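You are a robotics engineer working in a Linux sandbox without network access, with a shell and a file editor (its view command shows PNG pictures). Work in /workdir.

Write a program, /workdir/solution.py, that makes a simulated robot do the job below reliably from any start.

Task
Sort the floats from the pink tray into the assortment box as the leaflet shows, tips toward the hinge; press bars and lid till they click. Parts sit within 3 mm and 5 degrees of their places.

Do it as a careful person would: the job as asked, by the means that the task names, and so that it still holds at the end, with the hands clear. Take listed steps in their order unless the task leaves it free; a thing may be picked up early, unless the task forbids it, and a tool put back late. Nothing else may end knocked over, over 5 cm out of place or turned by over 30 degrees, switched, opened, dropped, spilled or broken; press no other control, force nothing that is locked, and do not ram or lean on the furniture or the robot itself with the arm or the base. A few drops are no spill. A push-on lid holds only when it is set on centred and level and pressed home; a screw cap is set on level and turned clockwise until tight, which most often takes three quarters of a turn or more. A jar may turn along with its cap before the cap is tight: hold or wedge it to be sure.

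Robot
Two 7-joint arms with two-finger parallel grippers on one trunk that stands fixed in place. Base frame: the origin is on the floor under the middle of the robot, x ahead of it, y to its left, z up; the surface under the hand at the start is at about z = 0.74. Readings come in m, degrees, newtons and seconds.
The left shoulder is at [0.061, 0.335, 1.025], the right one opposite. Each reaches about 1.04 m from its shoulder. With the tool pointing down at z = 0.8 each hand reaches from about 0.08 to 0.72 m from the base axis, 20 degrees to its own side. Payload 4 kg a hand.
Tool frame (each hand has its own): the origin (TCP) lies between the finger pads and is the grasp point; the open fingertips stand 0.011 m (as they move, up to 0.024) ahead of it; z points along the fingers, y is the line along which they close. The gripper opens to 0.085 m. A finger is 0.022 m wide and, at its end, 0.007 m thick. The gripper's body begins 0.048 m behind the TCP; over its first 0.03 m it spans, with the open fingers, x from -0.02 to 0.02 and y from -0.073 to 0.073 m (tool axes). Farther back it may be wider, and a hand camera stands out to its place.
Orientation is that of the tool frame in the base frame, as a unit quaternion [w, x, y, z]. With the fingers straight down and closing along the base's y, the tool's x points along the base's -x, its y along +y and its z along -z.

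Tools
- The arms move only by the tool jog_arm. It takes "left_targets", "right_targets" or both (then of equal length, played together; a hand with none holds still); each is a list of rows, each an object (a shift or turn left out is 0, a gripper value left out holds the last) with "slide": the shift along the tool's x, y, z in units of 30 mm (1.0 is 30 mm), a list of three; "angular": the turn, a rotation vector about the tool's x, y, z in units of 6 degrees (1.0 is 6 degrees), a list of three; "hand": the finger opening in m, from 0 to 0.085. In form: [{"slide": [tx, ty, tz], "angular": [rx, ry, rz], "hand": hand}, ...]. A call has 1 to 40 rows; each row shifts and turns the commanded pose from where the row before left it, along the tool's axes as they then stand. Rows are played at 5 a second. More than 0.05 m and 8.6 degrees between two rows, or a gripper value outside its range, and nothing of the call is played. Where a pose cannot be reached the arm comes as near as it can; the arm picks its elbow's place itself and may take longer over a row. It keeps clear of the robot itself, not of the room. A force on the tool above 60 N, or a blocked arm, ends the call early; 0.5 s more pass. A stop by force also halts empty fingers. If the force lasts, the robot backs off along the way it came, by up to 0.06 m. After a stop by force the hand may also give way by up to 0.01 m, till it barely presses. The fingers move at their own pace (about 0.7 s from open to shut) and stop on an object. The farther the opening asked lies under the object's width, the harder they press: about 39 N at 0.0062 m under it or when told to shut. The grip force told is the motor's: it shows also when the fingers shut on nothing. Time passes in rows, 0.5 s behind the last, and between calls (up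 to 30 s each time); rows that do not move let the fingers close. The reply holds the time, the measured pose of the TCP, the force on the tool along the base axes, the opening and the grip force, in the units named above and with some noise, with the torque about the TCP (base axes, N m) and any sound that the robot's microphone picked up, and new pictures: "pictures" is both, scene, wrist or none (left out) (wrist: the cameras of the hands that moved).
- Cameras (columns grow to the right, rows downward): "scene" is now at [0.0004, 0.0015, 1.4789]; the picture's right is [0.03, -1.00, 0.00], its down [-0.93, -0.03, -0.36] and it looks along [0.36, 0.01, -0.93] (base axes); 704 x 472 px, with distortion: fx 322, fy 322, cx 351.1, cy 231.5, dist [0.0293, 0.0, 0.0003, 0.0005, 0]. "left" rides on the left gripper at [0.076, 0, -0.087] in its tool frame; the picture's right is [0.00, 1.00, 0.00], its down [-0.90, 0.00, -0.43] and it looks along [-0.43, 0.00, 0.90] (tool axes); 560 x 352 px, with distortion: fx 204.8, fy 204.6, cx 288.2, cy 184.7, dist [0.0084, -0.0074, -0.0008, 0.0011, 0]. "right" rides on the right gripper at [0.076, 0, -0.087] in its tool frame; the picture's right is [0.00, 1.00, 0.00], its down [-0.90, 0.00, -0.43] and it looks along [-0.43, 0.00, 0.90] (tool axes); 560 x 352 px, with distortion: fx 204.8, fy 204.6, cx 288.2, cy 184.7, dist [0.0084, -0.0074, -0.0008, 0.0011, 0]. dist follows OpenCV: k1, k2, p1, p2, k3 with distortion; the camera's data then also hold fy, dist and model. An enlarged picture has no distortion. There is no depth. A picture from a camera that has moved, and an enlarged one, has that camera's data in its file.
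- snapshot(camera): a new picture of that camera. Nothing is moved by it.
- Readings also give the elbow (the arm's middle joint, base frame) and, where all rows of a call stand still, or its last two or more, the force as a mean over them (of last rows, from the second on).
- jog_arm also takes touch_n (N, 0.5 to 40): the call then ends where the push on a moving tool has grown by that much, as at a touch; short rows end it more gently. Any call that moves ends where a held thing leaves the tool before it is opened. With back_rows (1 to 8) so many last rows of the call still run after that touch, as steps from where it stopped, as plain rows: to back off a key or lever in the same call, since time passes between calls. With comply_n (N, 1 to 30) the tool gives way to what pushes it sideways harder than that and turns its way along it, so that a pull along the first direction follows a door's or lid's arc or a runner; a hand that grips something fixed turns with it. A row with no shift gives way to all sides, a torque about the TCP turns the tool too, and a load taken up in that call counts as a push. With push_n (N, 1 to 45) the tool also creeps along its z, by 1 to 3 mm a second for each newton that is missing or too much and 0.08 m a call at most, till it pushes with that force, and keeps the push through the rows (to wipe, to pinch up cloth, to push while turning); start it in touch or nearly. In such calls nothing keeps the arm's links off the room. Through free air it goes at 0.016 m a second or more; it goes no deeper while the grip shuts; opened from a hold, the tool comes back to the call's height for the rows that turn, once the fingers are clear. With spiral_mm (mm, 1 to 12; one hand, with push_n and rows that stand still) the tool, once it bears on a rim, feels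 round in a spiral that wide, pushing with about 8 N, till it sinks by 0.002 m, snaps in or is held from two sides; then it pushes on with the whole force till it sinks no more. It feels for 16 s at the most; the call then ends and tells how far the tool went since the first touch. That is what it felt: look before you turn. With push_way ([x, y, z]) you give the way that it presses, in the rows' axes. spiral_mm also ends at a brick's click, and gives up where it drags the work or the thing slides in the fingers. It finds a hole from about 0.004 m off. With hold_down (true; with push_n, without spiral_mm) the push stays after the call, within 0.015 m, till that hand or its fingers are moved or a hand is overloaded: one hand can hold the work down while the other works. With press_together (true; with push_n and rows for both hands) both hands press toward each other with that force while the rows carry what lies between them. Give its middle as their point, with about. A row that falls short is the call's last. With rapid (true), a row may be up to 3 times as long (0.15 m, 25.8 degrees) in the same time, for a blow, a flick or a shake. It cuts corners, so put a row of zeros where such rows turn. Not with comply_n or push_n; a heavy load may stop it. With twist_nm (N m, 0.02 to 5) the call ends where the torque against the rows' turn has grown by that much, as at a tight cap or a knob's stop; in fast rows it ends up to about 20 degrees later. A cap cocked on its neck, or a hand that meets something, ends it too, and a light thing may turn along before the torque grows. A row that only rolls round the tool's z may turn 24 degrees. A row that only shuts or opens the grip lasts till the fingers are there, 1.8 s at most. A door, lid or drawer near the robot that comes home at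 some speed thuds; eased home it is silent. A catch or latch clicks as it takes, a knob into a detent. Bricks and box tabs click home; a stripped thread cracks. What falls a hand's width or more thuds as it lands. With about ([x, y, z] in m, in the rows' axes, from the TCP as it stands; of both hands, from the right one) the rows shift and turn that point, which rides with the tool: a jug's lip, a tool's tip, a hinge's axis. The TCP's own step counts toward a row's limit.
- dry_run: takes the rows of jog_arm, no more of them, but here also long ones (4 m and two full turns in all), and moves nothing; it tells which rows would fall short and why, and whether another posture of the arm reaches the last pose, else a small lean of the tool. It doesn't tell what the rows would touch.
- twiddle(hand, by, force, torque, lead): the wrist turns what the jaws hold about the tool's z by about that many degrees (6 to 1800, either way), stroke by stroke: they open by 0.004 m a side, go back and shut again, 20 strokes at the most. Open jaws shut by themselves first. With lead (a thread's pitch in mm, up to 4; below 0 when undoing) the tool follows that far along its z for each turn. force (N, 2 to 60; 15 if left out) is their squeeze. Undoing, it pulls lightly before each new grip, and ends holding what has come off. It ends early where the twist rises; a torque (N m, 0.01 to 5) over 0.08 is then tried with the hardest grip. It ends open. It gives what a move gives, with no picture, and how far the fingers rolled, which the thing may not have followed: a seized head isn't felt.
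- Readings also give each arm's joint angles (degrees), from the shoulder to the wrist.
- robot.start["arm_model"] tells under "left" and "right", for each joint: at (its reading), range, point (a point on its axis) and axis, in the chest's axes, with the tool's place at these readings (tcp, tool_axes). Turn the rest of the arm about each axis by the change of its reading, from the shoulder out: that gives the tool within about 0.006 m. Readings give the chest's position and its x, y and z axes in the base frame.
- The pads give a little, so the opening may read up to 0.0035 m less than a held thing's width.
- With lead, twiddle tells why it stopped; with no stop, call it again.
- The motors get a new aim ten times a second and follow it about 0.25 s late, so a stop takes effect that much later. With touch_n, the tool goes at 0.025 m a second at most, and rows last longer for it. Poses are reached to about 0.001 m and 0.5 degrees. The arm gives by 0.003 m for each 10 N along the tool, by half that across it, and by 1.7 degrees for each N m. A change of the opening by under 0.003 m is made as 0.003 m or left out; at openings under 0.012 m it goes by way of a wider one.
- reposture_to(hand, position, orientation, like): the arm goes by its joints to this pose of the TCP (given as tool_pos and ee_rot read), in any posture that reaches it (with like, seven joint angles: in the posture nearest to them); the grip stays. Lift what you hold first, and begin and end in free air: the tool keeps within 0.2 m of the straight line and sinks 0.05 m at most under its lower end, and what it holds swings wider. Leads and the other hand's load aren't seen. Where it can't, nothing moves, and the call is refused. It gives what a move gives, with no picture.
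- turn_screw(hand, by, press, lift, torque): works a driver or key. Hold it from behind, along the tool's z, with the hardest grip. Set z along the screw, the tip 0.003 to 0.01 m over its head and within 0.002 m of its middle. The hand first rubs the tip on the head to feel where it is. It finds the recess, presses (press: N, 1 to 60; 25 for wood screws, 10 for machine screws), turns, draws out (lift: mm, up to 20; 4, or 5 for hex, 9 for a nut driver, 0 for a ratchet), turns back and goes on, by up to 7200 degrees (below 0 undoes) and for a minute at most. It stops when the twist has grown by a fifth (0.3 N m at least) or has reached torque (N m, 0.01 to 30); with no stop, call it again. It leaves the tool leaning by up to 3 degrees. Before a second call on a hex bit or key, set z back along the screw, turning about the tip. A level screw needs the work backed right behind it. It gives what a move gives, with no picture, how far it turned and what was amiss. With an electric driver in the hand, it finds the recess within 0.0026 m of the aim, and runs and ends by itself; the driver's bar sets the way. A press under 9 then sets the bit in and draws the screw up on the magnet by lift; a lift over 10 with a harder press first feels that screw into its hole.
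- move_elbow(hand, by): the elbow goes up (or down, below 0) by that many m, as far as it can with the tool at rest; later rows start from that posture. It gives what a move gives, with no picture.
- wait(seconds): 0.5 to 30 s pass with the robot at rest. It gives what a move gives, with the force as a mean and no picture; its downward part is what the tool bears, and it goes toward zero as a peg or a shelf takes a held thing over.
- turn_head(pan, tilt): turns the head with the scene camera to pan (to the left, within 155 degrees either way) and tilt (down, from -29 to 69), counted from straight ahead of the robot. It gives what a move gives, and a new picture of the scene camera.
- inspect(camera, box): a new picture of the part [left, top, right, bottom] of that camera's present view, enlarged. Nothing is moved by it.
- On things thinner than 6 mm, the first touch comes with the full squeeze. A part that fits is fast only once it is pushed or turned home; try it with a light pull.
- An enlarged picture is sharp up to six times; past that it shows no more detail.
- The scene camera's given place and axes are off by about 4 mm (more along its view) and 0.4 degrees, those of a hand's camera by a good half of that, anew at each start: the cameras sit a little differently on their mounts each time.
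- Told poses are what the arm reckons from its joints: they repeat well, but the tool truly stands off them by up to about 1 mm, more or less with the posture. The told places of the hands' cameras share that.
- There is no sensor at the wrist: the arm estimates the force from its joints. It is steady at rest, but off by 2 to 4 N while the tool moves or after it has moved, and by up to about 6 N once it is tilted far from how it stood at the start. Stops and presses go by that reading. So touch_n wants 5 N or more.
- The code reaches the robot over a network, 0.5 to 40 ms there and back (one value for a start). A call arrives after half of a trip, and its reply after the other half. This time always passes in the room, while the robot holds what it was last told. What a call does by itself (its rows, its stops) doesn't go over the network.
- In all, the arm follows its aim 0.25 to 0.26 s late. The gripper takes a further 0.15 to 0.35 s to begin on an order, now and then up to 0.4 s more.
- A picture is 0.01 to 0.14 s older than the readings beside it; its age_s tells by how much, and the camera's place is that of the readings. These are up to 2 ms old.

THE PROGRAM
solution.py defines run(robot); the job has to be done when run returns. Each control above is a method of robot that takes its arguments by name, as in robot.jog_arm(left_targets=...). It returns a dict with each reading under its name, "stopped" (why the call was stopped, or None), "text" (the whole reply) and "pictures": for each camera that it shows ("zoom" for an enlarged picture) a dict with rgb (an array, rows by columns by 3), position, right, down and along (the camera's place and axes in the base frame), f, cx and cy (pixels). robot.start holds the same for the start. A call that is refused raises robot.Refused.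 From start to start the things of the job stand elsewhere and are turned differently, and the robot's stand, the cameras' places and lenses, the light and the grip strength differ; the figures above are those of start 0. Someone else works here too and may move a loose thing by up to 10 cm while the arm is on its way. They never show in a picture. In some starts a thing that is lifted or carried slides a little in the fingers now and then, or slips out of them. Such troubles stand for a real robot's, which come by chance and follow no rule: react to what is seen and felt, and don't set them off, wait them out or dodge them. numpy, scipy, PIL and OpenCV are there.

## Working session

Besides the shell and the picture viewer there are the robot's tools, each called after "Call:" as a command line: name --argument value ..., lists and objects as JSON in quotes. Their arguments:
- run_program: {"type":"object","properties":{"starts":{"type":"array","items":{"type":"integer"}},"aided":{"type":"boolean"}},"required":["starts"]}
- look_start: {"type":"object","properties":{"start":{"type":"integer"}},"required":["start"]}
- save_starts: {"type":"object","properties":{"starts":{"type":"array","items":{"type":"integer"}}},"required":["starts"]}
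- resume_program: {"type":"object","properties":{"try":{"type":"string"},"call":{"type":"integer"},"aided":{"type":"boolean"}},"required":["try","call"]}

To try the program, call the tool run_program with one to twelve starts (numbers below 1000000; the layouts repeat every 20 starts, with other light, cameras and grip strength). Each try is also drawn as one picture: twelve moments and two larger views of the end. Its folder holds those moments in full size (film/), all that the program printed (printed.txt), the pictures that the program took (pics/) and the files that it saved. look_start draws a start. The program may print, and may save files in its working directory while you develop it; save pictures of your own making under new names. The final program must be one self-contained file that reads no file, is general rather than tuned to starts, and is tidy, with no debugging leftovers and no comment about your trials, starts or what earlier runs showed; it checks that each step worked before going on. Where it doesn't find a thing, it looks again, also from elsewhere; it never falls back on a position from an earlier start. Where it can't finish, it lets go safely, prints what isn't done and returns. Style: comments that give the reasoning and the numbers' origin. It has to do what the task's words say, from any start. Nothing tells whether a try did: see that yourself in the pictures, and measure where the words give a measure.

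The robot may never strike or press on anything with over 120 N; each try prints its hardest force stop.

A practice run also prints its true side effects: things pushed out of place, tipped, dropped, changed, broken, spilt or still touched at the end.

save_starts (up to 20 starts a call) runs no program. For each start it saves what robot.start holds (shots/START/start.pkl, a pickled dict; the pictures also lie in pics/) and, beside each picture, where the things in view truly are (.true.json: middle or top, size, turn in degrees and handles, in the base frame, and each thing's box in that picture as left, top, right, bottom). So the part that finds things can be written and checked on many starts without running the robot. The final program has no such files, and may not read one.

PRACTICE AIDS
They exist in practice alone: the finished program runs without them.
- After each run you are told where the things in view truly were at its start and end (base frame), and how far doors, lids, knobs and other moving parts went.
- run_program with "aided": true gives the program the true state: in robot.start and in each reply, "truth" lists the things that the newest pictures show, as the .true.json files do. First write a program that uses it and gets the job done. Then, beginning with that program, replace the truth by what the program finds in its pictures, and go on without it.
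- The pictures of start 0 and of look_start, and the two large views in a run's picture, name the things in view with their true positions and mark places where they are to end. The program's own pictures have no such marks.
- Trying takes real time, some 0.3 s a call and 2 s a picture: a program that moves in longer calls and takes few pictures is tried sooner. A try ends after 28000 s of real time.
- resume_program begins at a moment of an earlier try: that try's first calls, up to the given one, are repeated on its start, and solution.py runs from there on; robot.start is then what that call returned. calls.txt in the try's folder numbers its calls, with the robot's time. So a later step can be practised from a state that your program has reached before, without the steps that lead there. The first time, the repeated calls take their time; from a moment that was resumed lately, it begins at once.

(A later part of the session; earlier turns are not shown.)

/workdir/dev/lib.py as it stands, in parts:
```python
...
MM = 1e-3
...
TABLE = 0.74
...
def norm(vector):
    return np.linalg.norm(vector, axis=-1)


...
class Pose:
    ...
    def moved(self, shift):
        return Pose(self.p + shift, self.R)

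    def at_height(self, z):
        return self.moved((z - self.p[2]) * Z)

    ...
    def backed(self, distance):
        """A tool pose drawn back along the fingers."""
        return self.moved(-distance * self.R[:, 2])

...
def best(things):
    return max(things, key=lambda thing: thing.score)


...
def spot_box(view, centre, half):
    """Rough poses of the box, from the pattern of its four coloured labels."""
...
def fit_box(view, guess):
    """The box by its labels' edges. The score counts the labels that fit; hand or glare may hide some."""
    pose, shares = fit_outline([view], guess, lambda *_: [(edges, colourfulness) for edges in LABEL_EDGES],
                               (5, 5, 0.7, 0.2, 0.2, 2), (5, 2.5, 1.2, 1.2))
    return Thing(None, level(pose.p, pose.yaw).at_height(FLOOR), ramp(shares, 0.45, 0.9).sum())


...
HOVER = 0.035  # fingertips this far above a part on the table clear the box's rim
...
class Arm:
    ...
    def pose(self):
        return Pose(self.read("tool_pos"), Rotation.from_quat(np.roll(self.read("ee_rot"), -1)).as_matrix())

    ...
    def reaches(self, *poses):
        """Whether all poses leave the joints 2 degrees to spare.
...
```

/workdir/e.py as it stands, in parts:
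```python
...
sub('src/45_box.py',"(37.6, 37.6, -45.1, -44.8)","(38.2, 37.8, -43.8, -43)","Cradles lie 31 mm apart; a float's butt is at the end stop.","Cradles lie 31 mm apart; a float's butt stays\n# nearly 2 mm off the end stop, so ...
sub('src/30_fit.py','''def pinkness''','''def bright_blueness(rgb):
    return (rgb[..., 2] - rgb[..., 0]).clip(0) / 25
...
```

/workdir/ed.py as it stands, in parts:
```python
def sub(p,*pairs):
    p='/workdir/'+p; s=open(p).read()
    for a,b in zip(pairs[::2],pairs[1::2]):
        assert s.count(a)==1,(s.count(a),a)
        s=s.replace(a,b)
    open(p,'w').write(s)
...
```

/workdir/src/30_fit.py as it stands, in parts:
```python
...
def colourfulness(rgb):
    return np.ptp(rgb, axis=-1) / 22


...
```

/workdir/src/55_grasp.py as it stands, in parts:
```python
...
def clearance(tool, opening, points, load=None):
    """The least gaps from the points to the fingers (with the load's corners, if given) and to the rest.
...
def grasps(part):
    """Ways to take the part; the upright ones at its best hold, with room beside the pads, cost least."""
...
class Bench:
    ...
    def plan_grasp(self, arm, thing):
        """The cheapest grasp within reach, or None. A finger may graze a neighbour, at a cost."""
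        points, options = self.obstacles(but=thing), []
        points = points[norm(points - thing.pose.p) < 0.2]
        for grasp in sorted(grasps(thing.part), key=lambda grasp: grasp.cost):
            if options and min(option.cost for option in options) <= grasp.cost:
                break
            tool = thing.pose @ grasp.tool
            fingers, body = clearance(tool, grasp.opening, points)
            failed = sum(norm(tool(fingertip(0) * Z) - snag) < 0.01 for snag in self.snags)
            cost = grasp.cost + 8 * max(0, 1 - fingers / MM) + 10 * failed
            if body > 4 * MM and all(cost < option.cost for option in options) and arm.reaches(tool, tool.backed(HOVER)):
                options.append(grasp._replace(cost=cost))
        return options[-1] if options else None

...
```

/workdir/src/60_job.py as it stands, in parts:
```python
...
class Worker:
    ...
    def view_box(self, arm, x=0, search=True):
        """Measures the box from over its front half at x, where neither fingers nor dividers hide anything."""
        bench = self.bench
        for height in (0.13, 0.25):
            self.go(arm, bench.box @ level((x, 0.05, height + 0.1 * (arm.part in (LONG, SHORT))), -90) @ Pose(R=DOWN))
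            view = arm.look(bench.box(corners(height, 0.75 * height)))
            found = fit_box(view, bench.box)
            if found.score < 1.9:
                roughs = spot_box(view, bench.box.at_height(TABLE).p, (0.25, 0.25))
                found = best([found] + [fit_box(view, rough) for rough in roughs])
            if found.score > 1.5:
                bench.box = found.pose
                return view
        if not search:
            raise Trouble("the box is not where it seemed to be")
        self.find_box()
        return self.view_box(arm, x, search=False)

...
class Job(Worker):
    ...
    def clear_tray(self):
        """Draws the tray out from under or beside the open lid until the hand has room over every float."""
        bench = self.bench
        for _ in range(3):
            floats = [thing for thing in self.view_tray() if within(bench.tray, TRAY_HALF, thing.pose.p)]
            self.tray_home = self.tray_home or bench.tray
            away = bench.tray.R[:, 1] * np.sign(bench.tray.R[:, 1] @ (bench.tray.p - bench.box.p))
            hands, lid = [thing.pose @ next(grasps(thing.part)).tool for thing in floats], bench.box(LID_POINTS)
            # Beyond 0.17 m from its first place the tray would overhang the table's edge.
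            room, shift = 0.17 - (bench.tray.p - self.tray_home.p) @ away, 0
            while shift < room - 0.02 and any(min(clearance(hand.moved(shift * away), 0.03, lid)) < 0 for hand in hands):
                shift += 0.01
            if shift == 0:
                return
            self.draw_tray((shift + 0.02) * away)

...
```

```bash
cd /workdir && sed -n 331,700p src/60_job.py; cat dev/hook.py dev/nofloat.py; cat sm.py
```

```text
    def hand_over(self, giver):
        """Rights a fallen part: the hands lean toward each other, and the other one takes it by its top."""
        bench, taker, fallen = self.bench, self.other(giver), giver.part
        part = next(block for block in (LONG, SHORT, BAR) if block.fallen is fallen)
        view = self.measure_load(giver)
        held = giver.held.turned(-90 * fallen.top_side(view, view.tool @ giver.held) * X)
        grasp = max(sorted(grasps(part), key=lambda grasp: grasp.cost)[:2], key=lambda grasp: norm((held @ grasp.tool).p))
        # The part's top faces the taker's side, 45 degrees up, and the giver's fingers are square to it.
        top, fingers = unit(Z + taker.sign * Y), -unit(Z + giver.sign * Y)
        side = fingers * np.sign(held.R[2, 1])
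        points = bench.obstacles()
        for z, y, x in product((0.11, 0.17, 0.24), (-0.2, -0.1, 0), (0.05, 0, 0.1)):
            meeting = Pose((bench.box.p[0] + x, y, TABLE + z), np.c_[np.cross(side, top), side, top])
            give, take = meeting @ held.inv(), meeting @ grasp.tool
            if (giver.reaches(give, give.backed(0.05)) and taker.reaches(take, take.backed(0.05))
                    and min(clearance(give, 0.04, points, held(part.surface)) + clearance(take, 0.04, points)) > 0.015):
                break
        self.go(giver, give)
        self.travel(taker, take.backed(0.05), grasp.opening + 8 * MM)
        self.arm = taker
        taker.feel(take, 4 * MM)
        taker.take(part, meeting)
        giver.let_go()
        self.go(taker, level(bench.box(0.13 * Z), taker.pose.yaw) @ Pose(R=DOWN))
        return taker

    def measure_load(self, arm):
        """Measures how the part sits in the fingers, as it may have slid or swung between the pads."""
        part = arm.part
        view = arm.look((arm.pose @ arm.held)(corners(part.half[0] + 0.015, 0.02, (-part.half[2], part.half[2]))))
        arm.held = view.tool.inv() @ part.fit_held(view, view.tool @ arm.held).pose
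        return view

    # ---- setting it in place

    def install(self, place):
        bench, part, arm = self.bench, place.part, self.arm
        if not arm.part and self.tries[self.install, (place,)] > 1:
            self.check_box(place, strays=True)
            if place in bench.done:
                return
        if not arm.part:
            arm, thing, grasp = self.pick(place)
            seat = bench.box @ place.pose
            if part in FLOATS and grasp.firm and norm(thing.pose(part.half * X) - seat(part.half * X)) < 0.01:
                # It lies in its cradle already, perhaps under a bar, and only needs setting straight.
                self.measure_load(arm)
                arm.feel((seat @ arm.held.inv()).at_height(arm.aim.p[2] + 0.5 * MM), MM, 10)
                arm.let_go()
                return self.check_box(place)
            arm.move(arm.aim.backed(HOVER) if part in FLOATS else arm.aim.moved(HOVER * Z), 8 * MM)
            if not grasp.firm:
                return self.put_back(arm)
            if thing.part is part and not within(bench.box, BOX_HALF + 0.02, thing.pose.p):
                bench.vacated.append(thing)
        if arm.part is not part:
            arm = self.hand_over(arm)
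        self.insert(arm, place)
        if part in FLOATS:
            return self.check_box(place)
        (self.snap_bar if part is BAR else self.seat_divider)(arm, place)
        bench.done.append(place)
        if part is BAR:
            self.check_box(place)

    def insert(self, arm, place):
        """Lowers the held part into its place and lets go once it is felt to be all the way down."""
        bench, seat = self.bench, self.bench.plan_seat(arm, place)
        # The part hovers with its underside 15 mm over the rim, and is aimed finely just over its guides.
        above = RIM + 0.015 - (seat.p[2] - place.part.half[2])
        stretch = above - 0.011 if place.part in (LONG, SHORT) else 0.012
        self.go(arm, (bench.box @ seat @ arm.held.inv()).moved(above * Z))
        found = fit_box(arm.look(bench.box(LABELS[:, None] + corners(0.035, 0.015)).reshape(-1, 3)), bench.box)
        if found.score < 0.8:
            self.view_box(arm)
            self.go(arm, (bench.box @ seat @ arm.held.inv()).moved(above * Z))
        else:
            bench.box = found.pose
        self.measure_load(arm)
        goal = bench.box @ seat @ arm.held.inv()
        arm.move(goal.moved(above * Z), 5 * MM)
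        if not arm.feel(goal.moved(stretch * Z), 4 * MM):
            arm.trim(goal)
        if not self.feel_down(arm, goal):
            # Catching may have swung it in the fingers, so it is taken afresh.
            arm.move(arm.aim.at_height(goal.p[2] + above + 0.02), 8 * MM)
            self.put_back(arm)
            raise Trouble(f"the {place.part.name} does not go down into its place")
        arm.let_go()

    def feel_down(self, arm, goal):
        """Where the part catches, tries a little to each side, and goes on from where it got deeper."""
        aim, lowest = goal, np.inf
        while True:
            touched = arm.feel(aim.moved(-0.5 * MM * Z), 1.5 * MM)
            height = arm.pose.p[2] - goal.p[2]
            # Fingertips on a cradle's ribs stop it up to 3 mm high; a bar on its pins' tops stands 7 mm high.
            if height < 4.5 * MM or not touched:
                return True
            if height < lowest - 3 * MM:
                lowest, centre, offsets = height, aim, list(OFFSETS)
            if not offsets:
                return False
            aim = centre.moved(self.bench.box.R @ offsets.pop(0))
            lifted = aim.moved((height + 2.5 * MM) * Z)
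            arm.follow([arm.aim.moved(2.5 * MM * Z), lifted, lifted])
            arm.trim(lifted)

    def press(self, arm, spot, highest, forces):
        """Presses on spot with shut fingertips, harder and harder until something clicks.

        Returns whether it did, and how far above spot the fingertips ended. What is met higher than
        highest is not in its place, and is not pressed.
        """
        tool = pointing_at(spot)
        self.go(arm, tool.backed(highest + 0.015), 0)
        arm.heard = ""
        if arm.feel(tool.backed(-5 * MM)) and arm.pose.p[2] - tool.p[2] < highest:
            for force in forces:
                if not arm.clicked:
                    arm.jog([{}] * 6, push_n=force)
        height = arm.pose.p[2] - tool.p[2]
        arm.move(arm.aim.moved(0.03 * Z), 6 * MM)
        return arm.clicked, height

    def top_of(self, arm, place):
        """The middle of a placed part's top, turned as the hand now is."""
        return level(self.bench.box(place.pose(place.part.half * Z)), arm.pose.yaw)

    def seat_divider(self, arm, place):
        _, height = self.press(arm, self.top_of(arm, place), 0.012, [12])
        if abs(height) > 2.5 * MM:
            raise Trouble(f"the {place.part.name} is not down in its slots")

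    def snap_bar(self, arm, place):
        early = arm.clicked
        clicked, height = self.press(arm, self.top_of(arm, place), 3.5 * MM, (15, 28, 38, 45))
        if not (early or clicked) and not -2.5 * MM < height < 0.5 * MM:
            self.bench.loose.append(Thing(BAR, self.bench.box @ place.pose, 1))
            raise Trouble("the keeper bar has not snapped onto its pins")

    def check_box(self, newest, strays=False):
        """Looks whether the floats on the newest part's side lie in their places, and for strays.

        The view is from over that side, since a float's slope would else pass for a turn.
        """
        bench, side = self.bench, np.sign(newest.pose.p[0])
        view = self.view_box(self.arm, side * SECTIONS[1, 0])
        for place in [place for place in CRADLES if place in bench.done + [newest] and place.pose.p[0] * side > 0]:
            seat = bench.box @ place.pose
            found = place.part.fit([view], seat, (2, 1.5, 0, 0, 0, 4))
            error = seat.inv() @ found.pose
            # The task allows 3 mm and 5 degrees. A margin is kept, unless setting it straight did not help.
            # Farther than 2 mm back, its butt lies on the end stop.
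            leeway = 0.7 if self.tries[self.install, (place,)] < 3 else 1
            off = max(norm(error.p) / (3 * MM), -error.p[0] / (2 * MM), abs(error.yaw) / 5)
            good = bool(found.score > 0.5 and off < leeway)
            bench.done = [other for other in bench.done if other is not place] + [place] * good
            strays = strays or not good
        if strays:
            centre = bench.box.at_height(TABLE).p
            bench.note(find_floats(view, centre, (0.13, 0.13)) + find_blocks(view, centre, (0.15, 0.15)), centre, 0)

    # ---- the lid

    def lid_way(self, x, turn, first_lean):
        """Tool poses and openings that swing the lid's free edge down between the parted fingers.

        The hinge has no friction: the rear finger lifts the lid, the gap is narrow where it tips over,
        and the front finger lowers it. The lifting pad rises faster than the edge, as its friction would
        else jam the lid and drag the box. The hand leans forward at the end, to keep the rear finger off it.
        """
        poses, openings = [], []
        for angle in np.arange(LID_OPEN, 7, -2.5):
            opening, shift, depth, lean = (np.interp(angle, (10, 50, 75, 100, 125, 135), values) for values in (
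                (50, 40, 26, 26, 44, 50), (20, 15, 8, -8, -17, -20), (14, 14, 16, 16, 23, 27),
                (20, 15, first_lean, first_lean, first_lean, first_lean)))
            edge = Pose(lid_pose(angle)((x, -LID_LENGTH, 3 * MM)), rot(lean * X))
            poses.append(pointing_at(self.bench.box @ edge @ level((0, shift * MM, -depth * MM), turn), opening * MM))
            openings.append(opening * MM)
        return poses, openings

    def close_lid(self):
        bench = self.bench
        for lean, arm, x, turn in product((0, 6, 12), (self.arm, self.other(self.arm)), (0.05, -0.05), (0, 180)):
            poses, openings = self.lid_way(x, turn, lean)
            if arm.reaches(poses[0].backed(0.05), *poses[::10]):
                break
        self.view_box(arm)
        poses, openings = self.lid_way(x, turn, lean)
        astride = poses[0].moved(8 * MM * bench.box.R[:, 1])
        self.go(arm, astride.backed(0.045), openings[0])
        if arm.feel(astride, 3 * MM):
            raise Trouble("the fingers did not go round the lid's edge")
        arm.follow(poses, openings)
        arm.move(arm.aim.moved(-0.012 * bench.box.R[:, 1]), MM)
        arm.move(arm.aim.backed(0.03), 0.01)
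        # The latch is in the middle of the front wall; the shut lid's top is 38 mm over the floor.
        clicked, height = self.press(arm, bench.box @ level((0, -0.076, 0.038), turn), 0.016, (12, 22, 32, 45))
        if not clicked and not -3 * MM < height < MM:
            raise Trouble("the lid has not clicked shut")
        bench.lid_open = False


def run(robot):
    job = Job(robot)
    try:
        job.work()
    except Trouble as trouble:
        print(f"Giving up: {trouble}.")
    job.finish()


import pickle as _pk, sys as _sys, time as _time, builtins as _b
_n=[0]; _truth=[None]; _J=[None]; _log=open('log.txt','w',buffering=1); _t0=_time.time()
def print(*a,**k):
    _b.print(*a,file=_log)
    if str(a[0]).startswith(('Trying','Giving','Not done','The ')): _b.print(*a)
np.set_printoptions(suppress=True,precision=1,linewidth=170)
def P(p): return '(%s|%s)'%(' '.join('%.1f'%v for v in p.p/MM),' '.join('%.1f'%v for v in rotvec(p.R)))
def T(t): return '%s%s %s %.2f'%(t.part.name if t.part else 'box','' if getattr(t.part,'fallen',1) else '*',P(t.pose),t.score)
def dump(name,view,**kw):
    _n[0]+=1; name='v%03d_%s'%(_n[0],name); view.name=name
    d=dict(png=cv2.imencode('.png',view.rgb.astype(np.uint8))[1],told=(view.pose.p,view.pose.R),pose=(view.pose.p,view.pose.R),focal=view.focal,centre=view.centre,truth=_truth[0])
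    if hasattr(view,'tool'): kw['tool']=view.tool
    if _J[0].bench.box: kw['box']=_J[0].bench.box
    for k,v in kw.items(): d[k]=('P',v.p,v.R) if isinstance(v,Pose) else v
    _pk.dump(d,open(name+'.pkl','wb')); print('  view',name)
_calls=[0]
class _R:
    def __init__(s,r): s.r=r; s.start=r.start; s.Refused=r.Refused
    def __getattr__(s,k):
        def f(**a):
            _calls[0]+=1; r=getattr(s.r,k)(**a)
            if r.get('truth') and r.get('pictures'): _truth[0]=r['truth']
            if k=='inspect' and a['camera']=='scene': dump('scene',View(r['pictures']['zoom']))
            if k=='move_elbow': print('   elbow',r[a['hand']+'_joint angles'],r[a['hand']+'_tool_pos'],r['t'])
            return r
        return f
_jog=Arm.jog
def _j(self,rows,**o):
    try: return _jog(self,rows,**o)
    finally:
        r=self.reply
        print('   jog#%d'%_calls[0],self.side[0],len(rows),o or '','t%.0f'%r['t'],self.pose.p/MM,'y%.0f'%self.pose.yaw,'w%.1f'%(self.width/MM),'g%.0f'%self.read('finger_force'),'F',self.read('contact_force'),'j',self.joints[[0,1,2,6]].astype(int),(r.get('stopped') or '').replace('the force on the tool changed by as much as was asked; the commanded pose now lies on the row\'s line, as far along as the tool got','touch'),r.get('heard') or '')
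Arm.jog=_j
_look=Arm.look
def _l(self,pts):
    v=_look(self,pts); dump(_sys._getframe(1).f_code.co_name,v,held=self.held if self.part else None,part=self.part and self.part.name,width=self.width); return v
Arm.look=_l
def _wrap(owner,name,after,before=None):
    f=owner[name] if isinstance(owner,dict) else getattr(owner,name)
    def g(*a,**k):
        s=before(*a) if before else None
        r=f(*a,**k)
        if after: after(r,s,*a)
        return r
    if isinstance(owner,dict): owner[name]=g
    else: setattr(owner,name,g)
def _true(t):
    c=[q for q in _truth[0] or [] if (t.part.name if t.part else 'box') in q['name']]
    if not c: return ''
    q=min(c,key=lambda q:norm(np.array(q['centre'])-t.pose.p)); return 'err %s %.0f'%((t.pose.p-q['centre'])/MM,wrap(t.pose.yaw-q['yaw'],180))
def _fit(r,s,*a):
    c=_sys._getframe(2).f_code.co_name
    if c in('pick','measure_load'): print('  fit',c,T(r),'d',P(a[2].inv()@r.pose),_true(r))
    if c=='check_box':
        e=a[2].inv()@r.pose; x=''
        if _truth[0] and any(r.part.name in q['name'] for q in _truth[0]) and any('box' in q['name'] for q in _truth[0]):
            b=[q for q in _truth[0] if 'box' in q['name']][0]; q=min([q for q in _truth[0] if r.part.name in q['name']],key=lambda q:norm(np.array(q['centre'])-r.pose.p))
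            x='true '+P((level((*b['centre'][:2],FLOOR),_J[0].bench.box.yaw)@_J[0].bench.box.inv()@a[2]).inv()@level(q['centre'],q['yaw']))
        print('   chk',r.part.name,P(e),'%.2f'%r.score,x)
_wrap(Float,'fit',_fit); _wrap(Block,'fit',_fit)
_wrap(globals(),'fit_box',lambda r,s,*a:print('  fit_box',T(r),_true(r)))
_wrap(globals(),'find_tray',lambda r,s,*a:print('  tray',r and P(r)))
_wrap(Arm,'calibrate',lambda r,s,a:print('  calib',a.side,'%.2f'%r[0],P(MOUNT.inv()@r[1])))
_wrap(Bench,'note',lambda r,s,b,things,*a:[print('   seen','+' if any(t is q for q in r) else '-',T(t),_true(t)) for t in things if t.score>.42])
_wrap(Bench,'plan_grasp',lambda r,s,b,a,t:_sys._getframe(2).f_code.co_name=='pick' and print('  grasp',r and (P(r.tool),round(r.opening/MM),r.firm,round(r.cost,1))))
_wrap(Job,'press',lambda r,s,*a:print('  press',r[0],'%.1f'%(r[1]/MM)))
_wrap(Job,'measure_load',lambda r,s,j,a:print('  load',P(a.held),'change',P(s.inv()@a.held)),lambda j,a:a.held)
for _k in ('install','close_lid','return_tray','draw_tray','clear_tray','hand_over','put_back','find_box','insert','check_box'):
    _wrap(Job,_k,None,lambda j,*a,_k=_k:print('==' if _k in('install','close_lid','return_tray') else ' -',_k,*[('%d %s'%(PLACES.index(x),x.part.name) if isinstance(x,Place) else x/MM if isinstance(x,np.ndarray) else '') for x in a],'#%d real %.0f'%(_calls[0],_time.time()-_t0)))
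_init=Job.__init__
def _i(self,robot): _J[0]=self; _init(self,_R(robot))
Job.__init__=_i

PLACES[:]=PLACES[:3]+KEEPERS
import sys,re,glob,numpy as np
# one line per run: per step calls / touches / box shift seen
for r in sorted(glob.glob('runs/'+sys.argv[1]+'*')):
    t=open(r+'/log.txt').read(); out=[]; last=None; parts=re.split(r'^(?===)',t,flags=re.M)
    for p in parts[1:]:
        h=p.split('\n')[0].split(); n=h[2] if h[1]=='install' else h[1][:3]
        ins=p.split('- insert')[-1] if '- insert' in p else ''
        k=len(re.findall(r'\): touch',ins)); s=n+(':t%d'%k if k>(2 if 'press' in p else 1) else '')
        for m in re.finditer(r'fit_box box \((\S+) (\S+) \S+\|\S+ \S+ (\S+)\) (\S+)',p):
            b=np.array(m.groups(),float)
            if b[3]<1.5: continue
            if last is not None and (np.hypot(*(b-last)[:2])>2.2 or abs(b-last)[2]>.7): s+='[box%.0fmm,%.1f]'%(np.hypot(*(b-last)[:2]),(b-last)[2])
            last=b
        for w,c in (('put_back','P'),('hand_over','H'),('draw_tray','D'),('_scene','s'),('left the tool','DROP'),('Trying','!')):
            if w in p: s+=c
        for m in re.finditer(r'change \((.*?)\|(.*?)\)',p):
            a=np.array((m.group(1)+' '+m.group(2)).split(),float)
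            if abs(a[0])>1.5 or abs(a[4])>2: s+='{slid %.1f p%.1f}'%(a[0],a[4])
        out.append(s)
    print(r[5:],' '.join(out))
```

```bash
cd /workdir && cat ed.py && python3 - <<'E'
from ed import *
sub('src/30_fit.py','np.ptp(rgb, axis=-1) / 22','np.ptp(rgb, axis=-1) / 14')
sub('src/60_job.py','''            if found.score < 1.9:
                roughs = spot_box(view, bench.box.at_height(TABLE).p, (0.25, 0.25))
                found = best([found] + [fit_box(view, rough) for rough in roughs])
            if found.score > 1.5:
''','''            if found.score < 1.5:
                roughs = spot_box(view, bench.box.at_height(TABLE).p, (0.25, 0.25))
                found = best([found] + [fit_box(view, rough) for rough in roughs])
            # One label confirms that it stands where it stood; a new place takes two.
            if found.score > (0.7 if norm(found.pose.p - bench.box.p) < 8 * MM else 1.5):
''')
sub('src/55_grasp.py','''            if body > 4 * MM and all(cost < option.cost for option in options) and arm.reaches(tool, tool.backed(HOVER)):
''','''            cheaper = all(cost < option.cost for option in options)
            if cheaper and body > 4 * MM and arm.reaches(tool, tool.backed(HOVER)):
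''')
sub('src/60_job.py','''            room, shift = 0.17 - (bench.tray.p - self.tray_home.p) @ away, 0
            while shift < room - 0.02 and any(min(clearance(hand.moved(shift * away), 0.03, lid)) < 0 for hand in hands):
''','''            room, shift = 0.15 - (bench.tray.p - self.tray_home.p) @ away, 0
            while shift < room and any(min(clearance(hand.moved(shift * away), 0.03, lid)) < 0 for hand in hands):
''')
sub('src/60_job.py','''        grasp = max(sorted(grasps(part), key=lambda grasp: grasp.cost)[:2], key=lambda grasp: norm((held @ grasp.tool).p))
''','''        usual = sorted(grasps(part), key=lambda grasp: grasp.cost)[:2]
        grasp = max(usual, key=lambda grasp: norm((held @ grasp.tool).p))
''')
E
awk 'length>120{print FILENAME": "FNR}' src/*.py; ./mk.sh dev/hook.py; cat lg.sh lgn.sh; cat dev/u.py dev/sh.py
```

```text
def sub(p,*pairs):
    p='/workdir/'+p; s=open(p).read()
    for a,b in zip(pairs[::2],pairs[1::2]):
        assert s.count(a)==1,(s.count(a),a)
        s=s.replace(a,b)
    open(p,'w').write(s)
def cut(p,a,b,new):
    p='/workdir/'+p; s=open(p).read(); assert s.count(a)==1,(s.count(a),a); i=s.index(a); j=s.index(b,i+1) if b else len(s)
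    open(p,'w').write(s[:i]+new+s[j:])
#!/bin/bash
# lg.sh run from to
sed -n "/$2/,/$3/p" runs/$1/log.txt | sed "s/{'touch_n': \([0-9]*\)}/T\1/; s/stopped in row \([0-9]*\) ([a-z]* hand):/row\1/; s/  */ /g; s/; the commanded.*//" | cut -c1-${W:-150}
#!/bin/bash
# lgn.sh run fromline toline
sed -n "$2,$3p" runs/$1/log.txt | sed "s/{'touch_n': \([0-9]*\)}/T\1/; s/stopped in row \([0-9]*\) ([a-z]* hand):/row\1/; s/  */ /g; s/; the commanded.*//" | cut -c1-${W:-150}
import sys;sys.tracebacklimit=-3 if 0 else 3
import sys,pickle,glob,re,time
sys.path.insert(0,'/workdir/dev')
from lib import *
np.set_printoptions(suppress=True,precision=2,linewidth=170)
def load(f):
    d=pickle.load(open(f,'rb')); v=View.__new__(View)
    if 'png' in d: d['rgb']=cv2.imdecode(d.pop('png'),1)
    v.rgb=d.pop('rgb').astype(np.float32); v.told=Pose(*d.pop('told')); v.pose=Pose(*d.pop('pose')); v.size=np.array(v.rgb.shape[1::-1])
    for k,x in d.items(): setattr(v,k,Pose(*x[1:]) if isinstance(x,tuple) and len(x)==3 and isinstance(x[0],str) and x[0]=='P' else x)
    if '/007_' in f:
        v.centre=v.centre-0.5
        if hasattr(v,'tool'):
            v.mount=Pose(np.array([75.75,0,-87])*MM,rot([-19.99,-19.99,88.36])); v.tool=Pose(v.tool.p,v.told.R@v.mount.R.T); v.told=v.pose=v.tool@v.mount
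    if re.search(r'/0(09|10|11|12)_',f) and hasattr(v,'tool') and v.pose.p[2]<1.3: v.pose=v.pose@Pose(np.array([0,.38,-1.93])*MM)
    return v
def num(f): return int(re.search(r'start(\d+)',f).group(1))
def files(p): return sorted(glob.glob('/workdir/runs/'+p),key=lambda f:(num(f),f))
def sheet(ims,cols,sc=1,out='a',names=None):
    ims=[np.clip(i,0,255).astype(np.uint8) for i in ims]; ims=[np.dstack([i]*3) if i.ndim==2 else i for i in ims]
    h=max(i.shape[0] for i in ims);w=max(i.shape[1] for i in ims);o=[]
    for n,i in enumerate(ims):
        c=np.zeros((h,w,3),np.uint8);c[:i.shape[0],:i.shape[1]]=i
        c=cv2.resize(c,None,fx=sc,fy=sc,interpolation=cv2.INTER_CUBIC if sc>1 else cv2.INTER_AREA)
        if names: cv2.putText(c,str(names[n]),(3,13),0,0.5,(0,255,255),1)
        o.append(c)
    while len(o)%cols:o.append(o[0]*0)
    cv2.imwrite('/workdir/pics/%s.png'%out,np.vstack([np.hstack(o[r:r+cols]) for r in range(0,len(o),cols)])[...,::-1])
def draw(im,v,pts,col=(0,255,0),closed=True,dots=False):
    q=np.round(np.clip(v.project(pts),-5000,5000)*16).astype(np.int32)
    if dots:
        for a in q: cv2.circle(im,tuple(int(k) for k in a),12,col,-1,cv2.LINE_AA,4)
    else: cv2.polylines(im,[q],closed,col,1,cv2.LINE_AA,4)
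def big(v,s):
    import copy; w=copy.copy(v); w.focal=v.focal*s; w.centre=(v.centre+.5)*s-.5
    return cv2.resize(v.rgb.astype(np.uint8),None,fx=s,fy=s,interpolation=cv2.INTER_CUBIC),w
def L(run,n): return load(glob.glob('/workdir/runs/%s/v%03d_*.pkl'%(run,n))[0])
def P(p): return '(%s|%s)'%(' '.join('%.1f'%v for v in p.p/MM),' '.join('%.1f'%v for v in rotvec(p.R)))
def show(v,things,s=1.5):
    im,w=big(v,s)
    for (part,pose,*_),col in zip(things,[(0,255,0),(255,255,0),(0,255,255)]*20):
        if isinstance(part,Block):
            draw(im,w,pose(part.silhouette(pose.inv()(v.pose.p)).points),col,dots=True)
        else:
            p,n,sg=part.skin(pose.inv()(v.pose.p)); draw(im,w,pose(p[sg==-1]),col,dots=True)
    return im
from u import *
# sh.py run cols scale names...
fs=[f for n in sys.argv[4:] for f in files(sys.argv[1]+'/'+n+'.pkl')]
sheet([load(f).rgb for f in fs],int(sys.argv[2]),float(sys.argv[3]),'a',['%d %s'%(num(f),f.split('/')[-1][:-4]) for f in fs])
```

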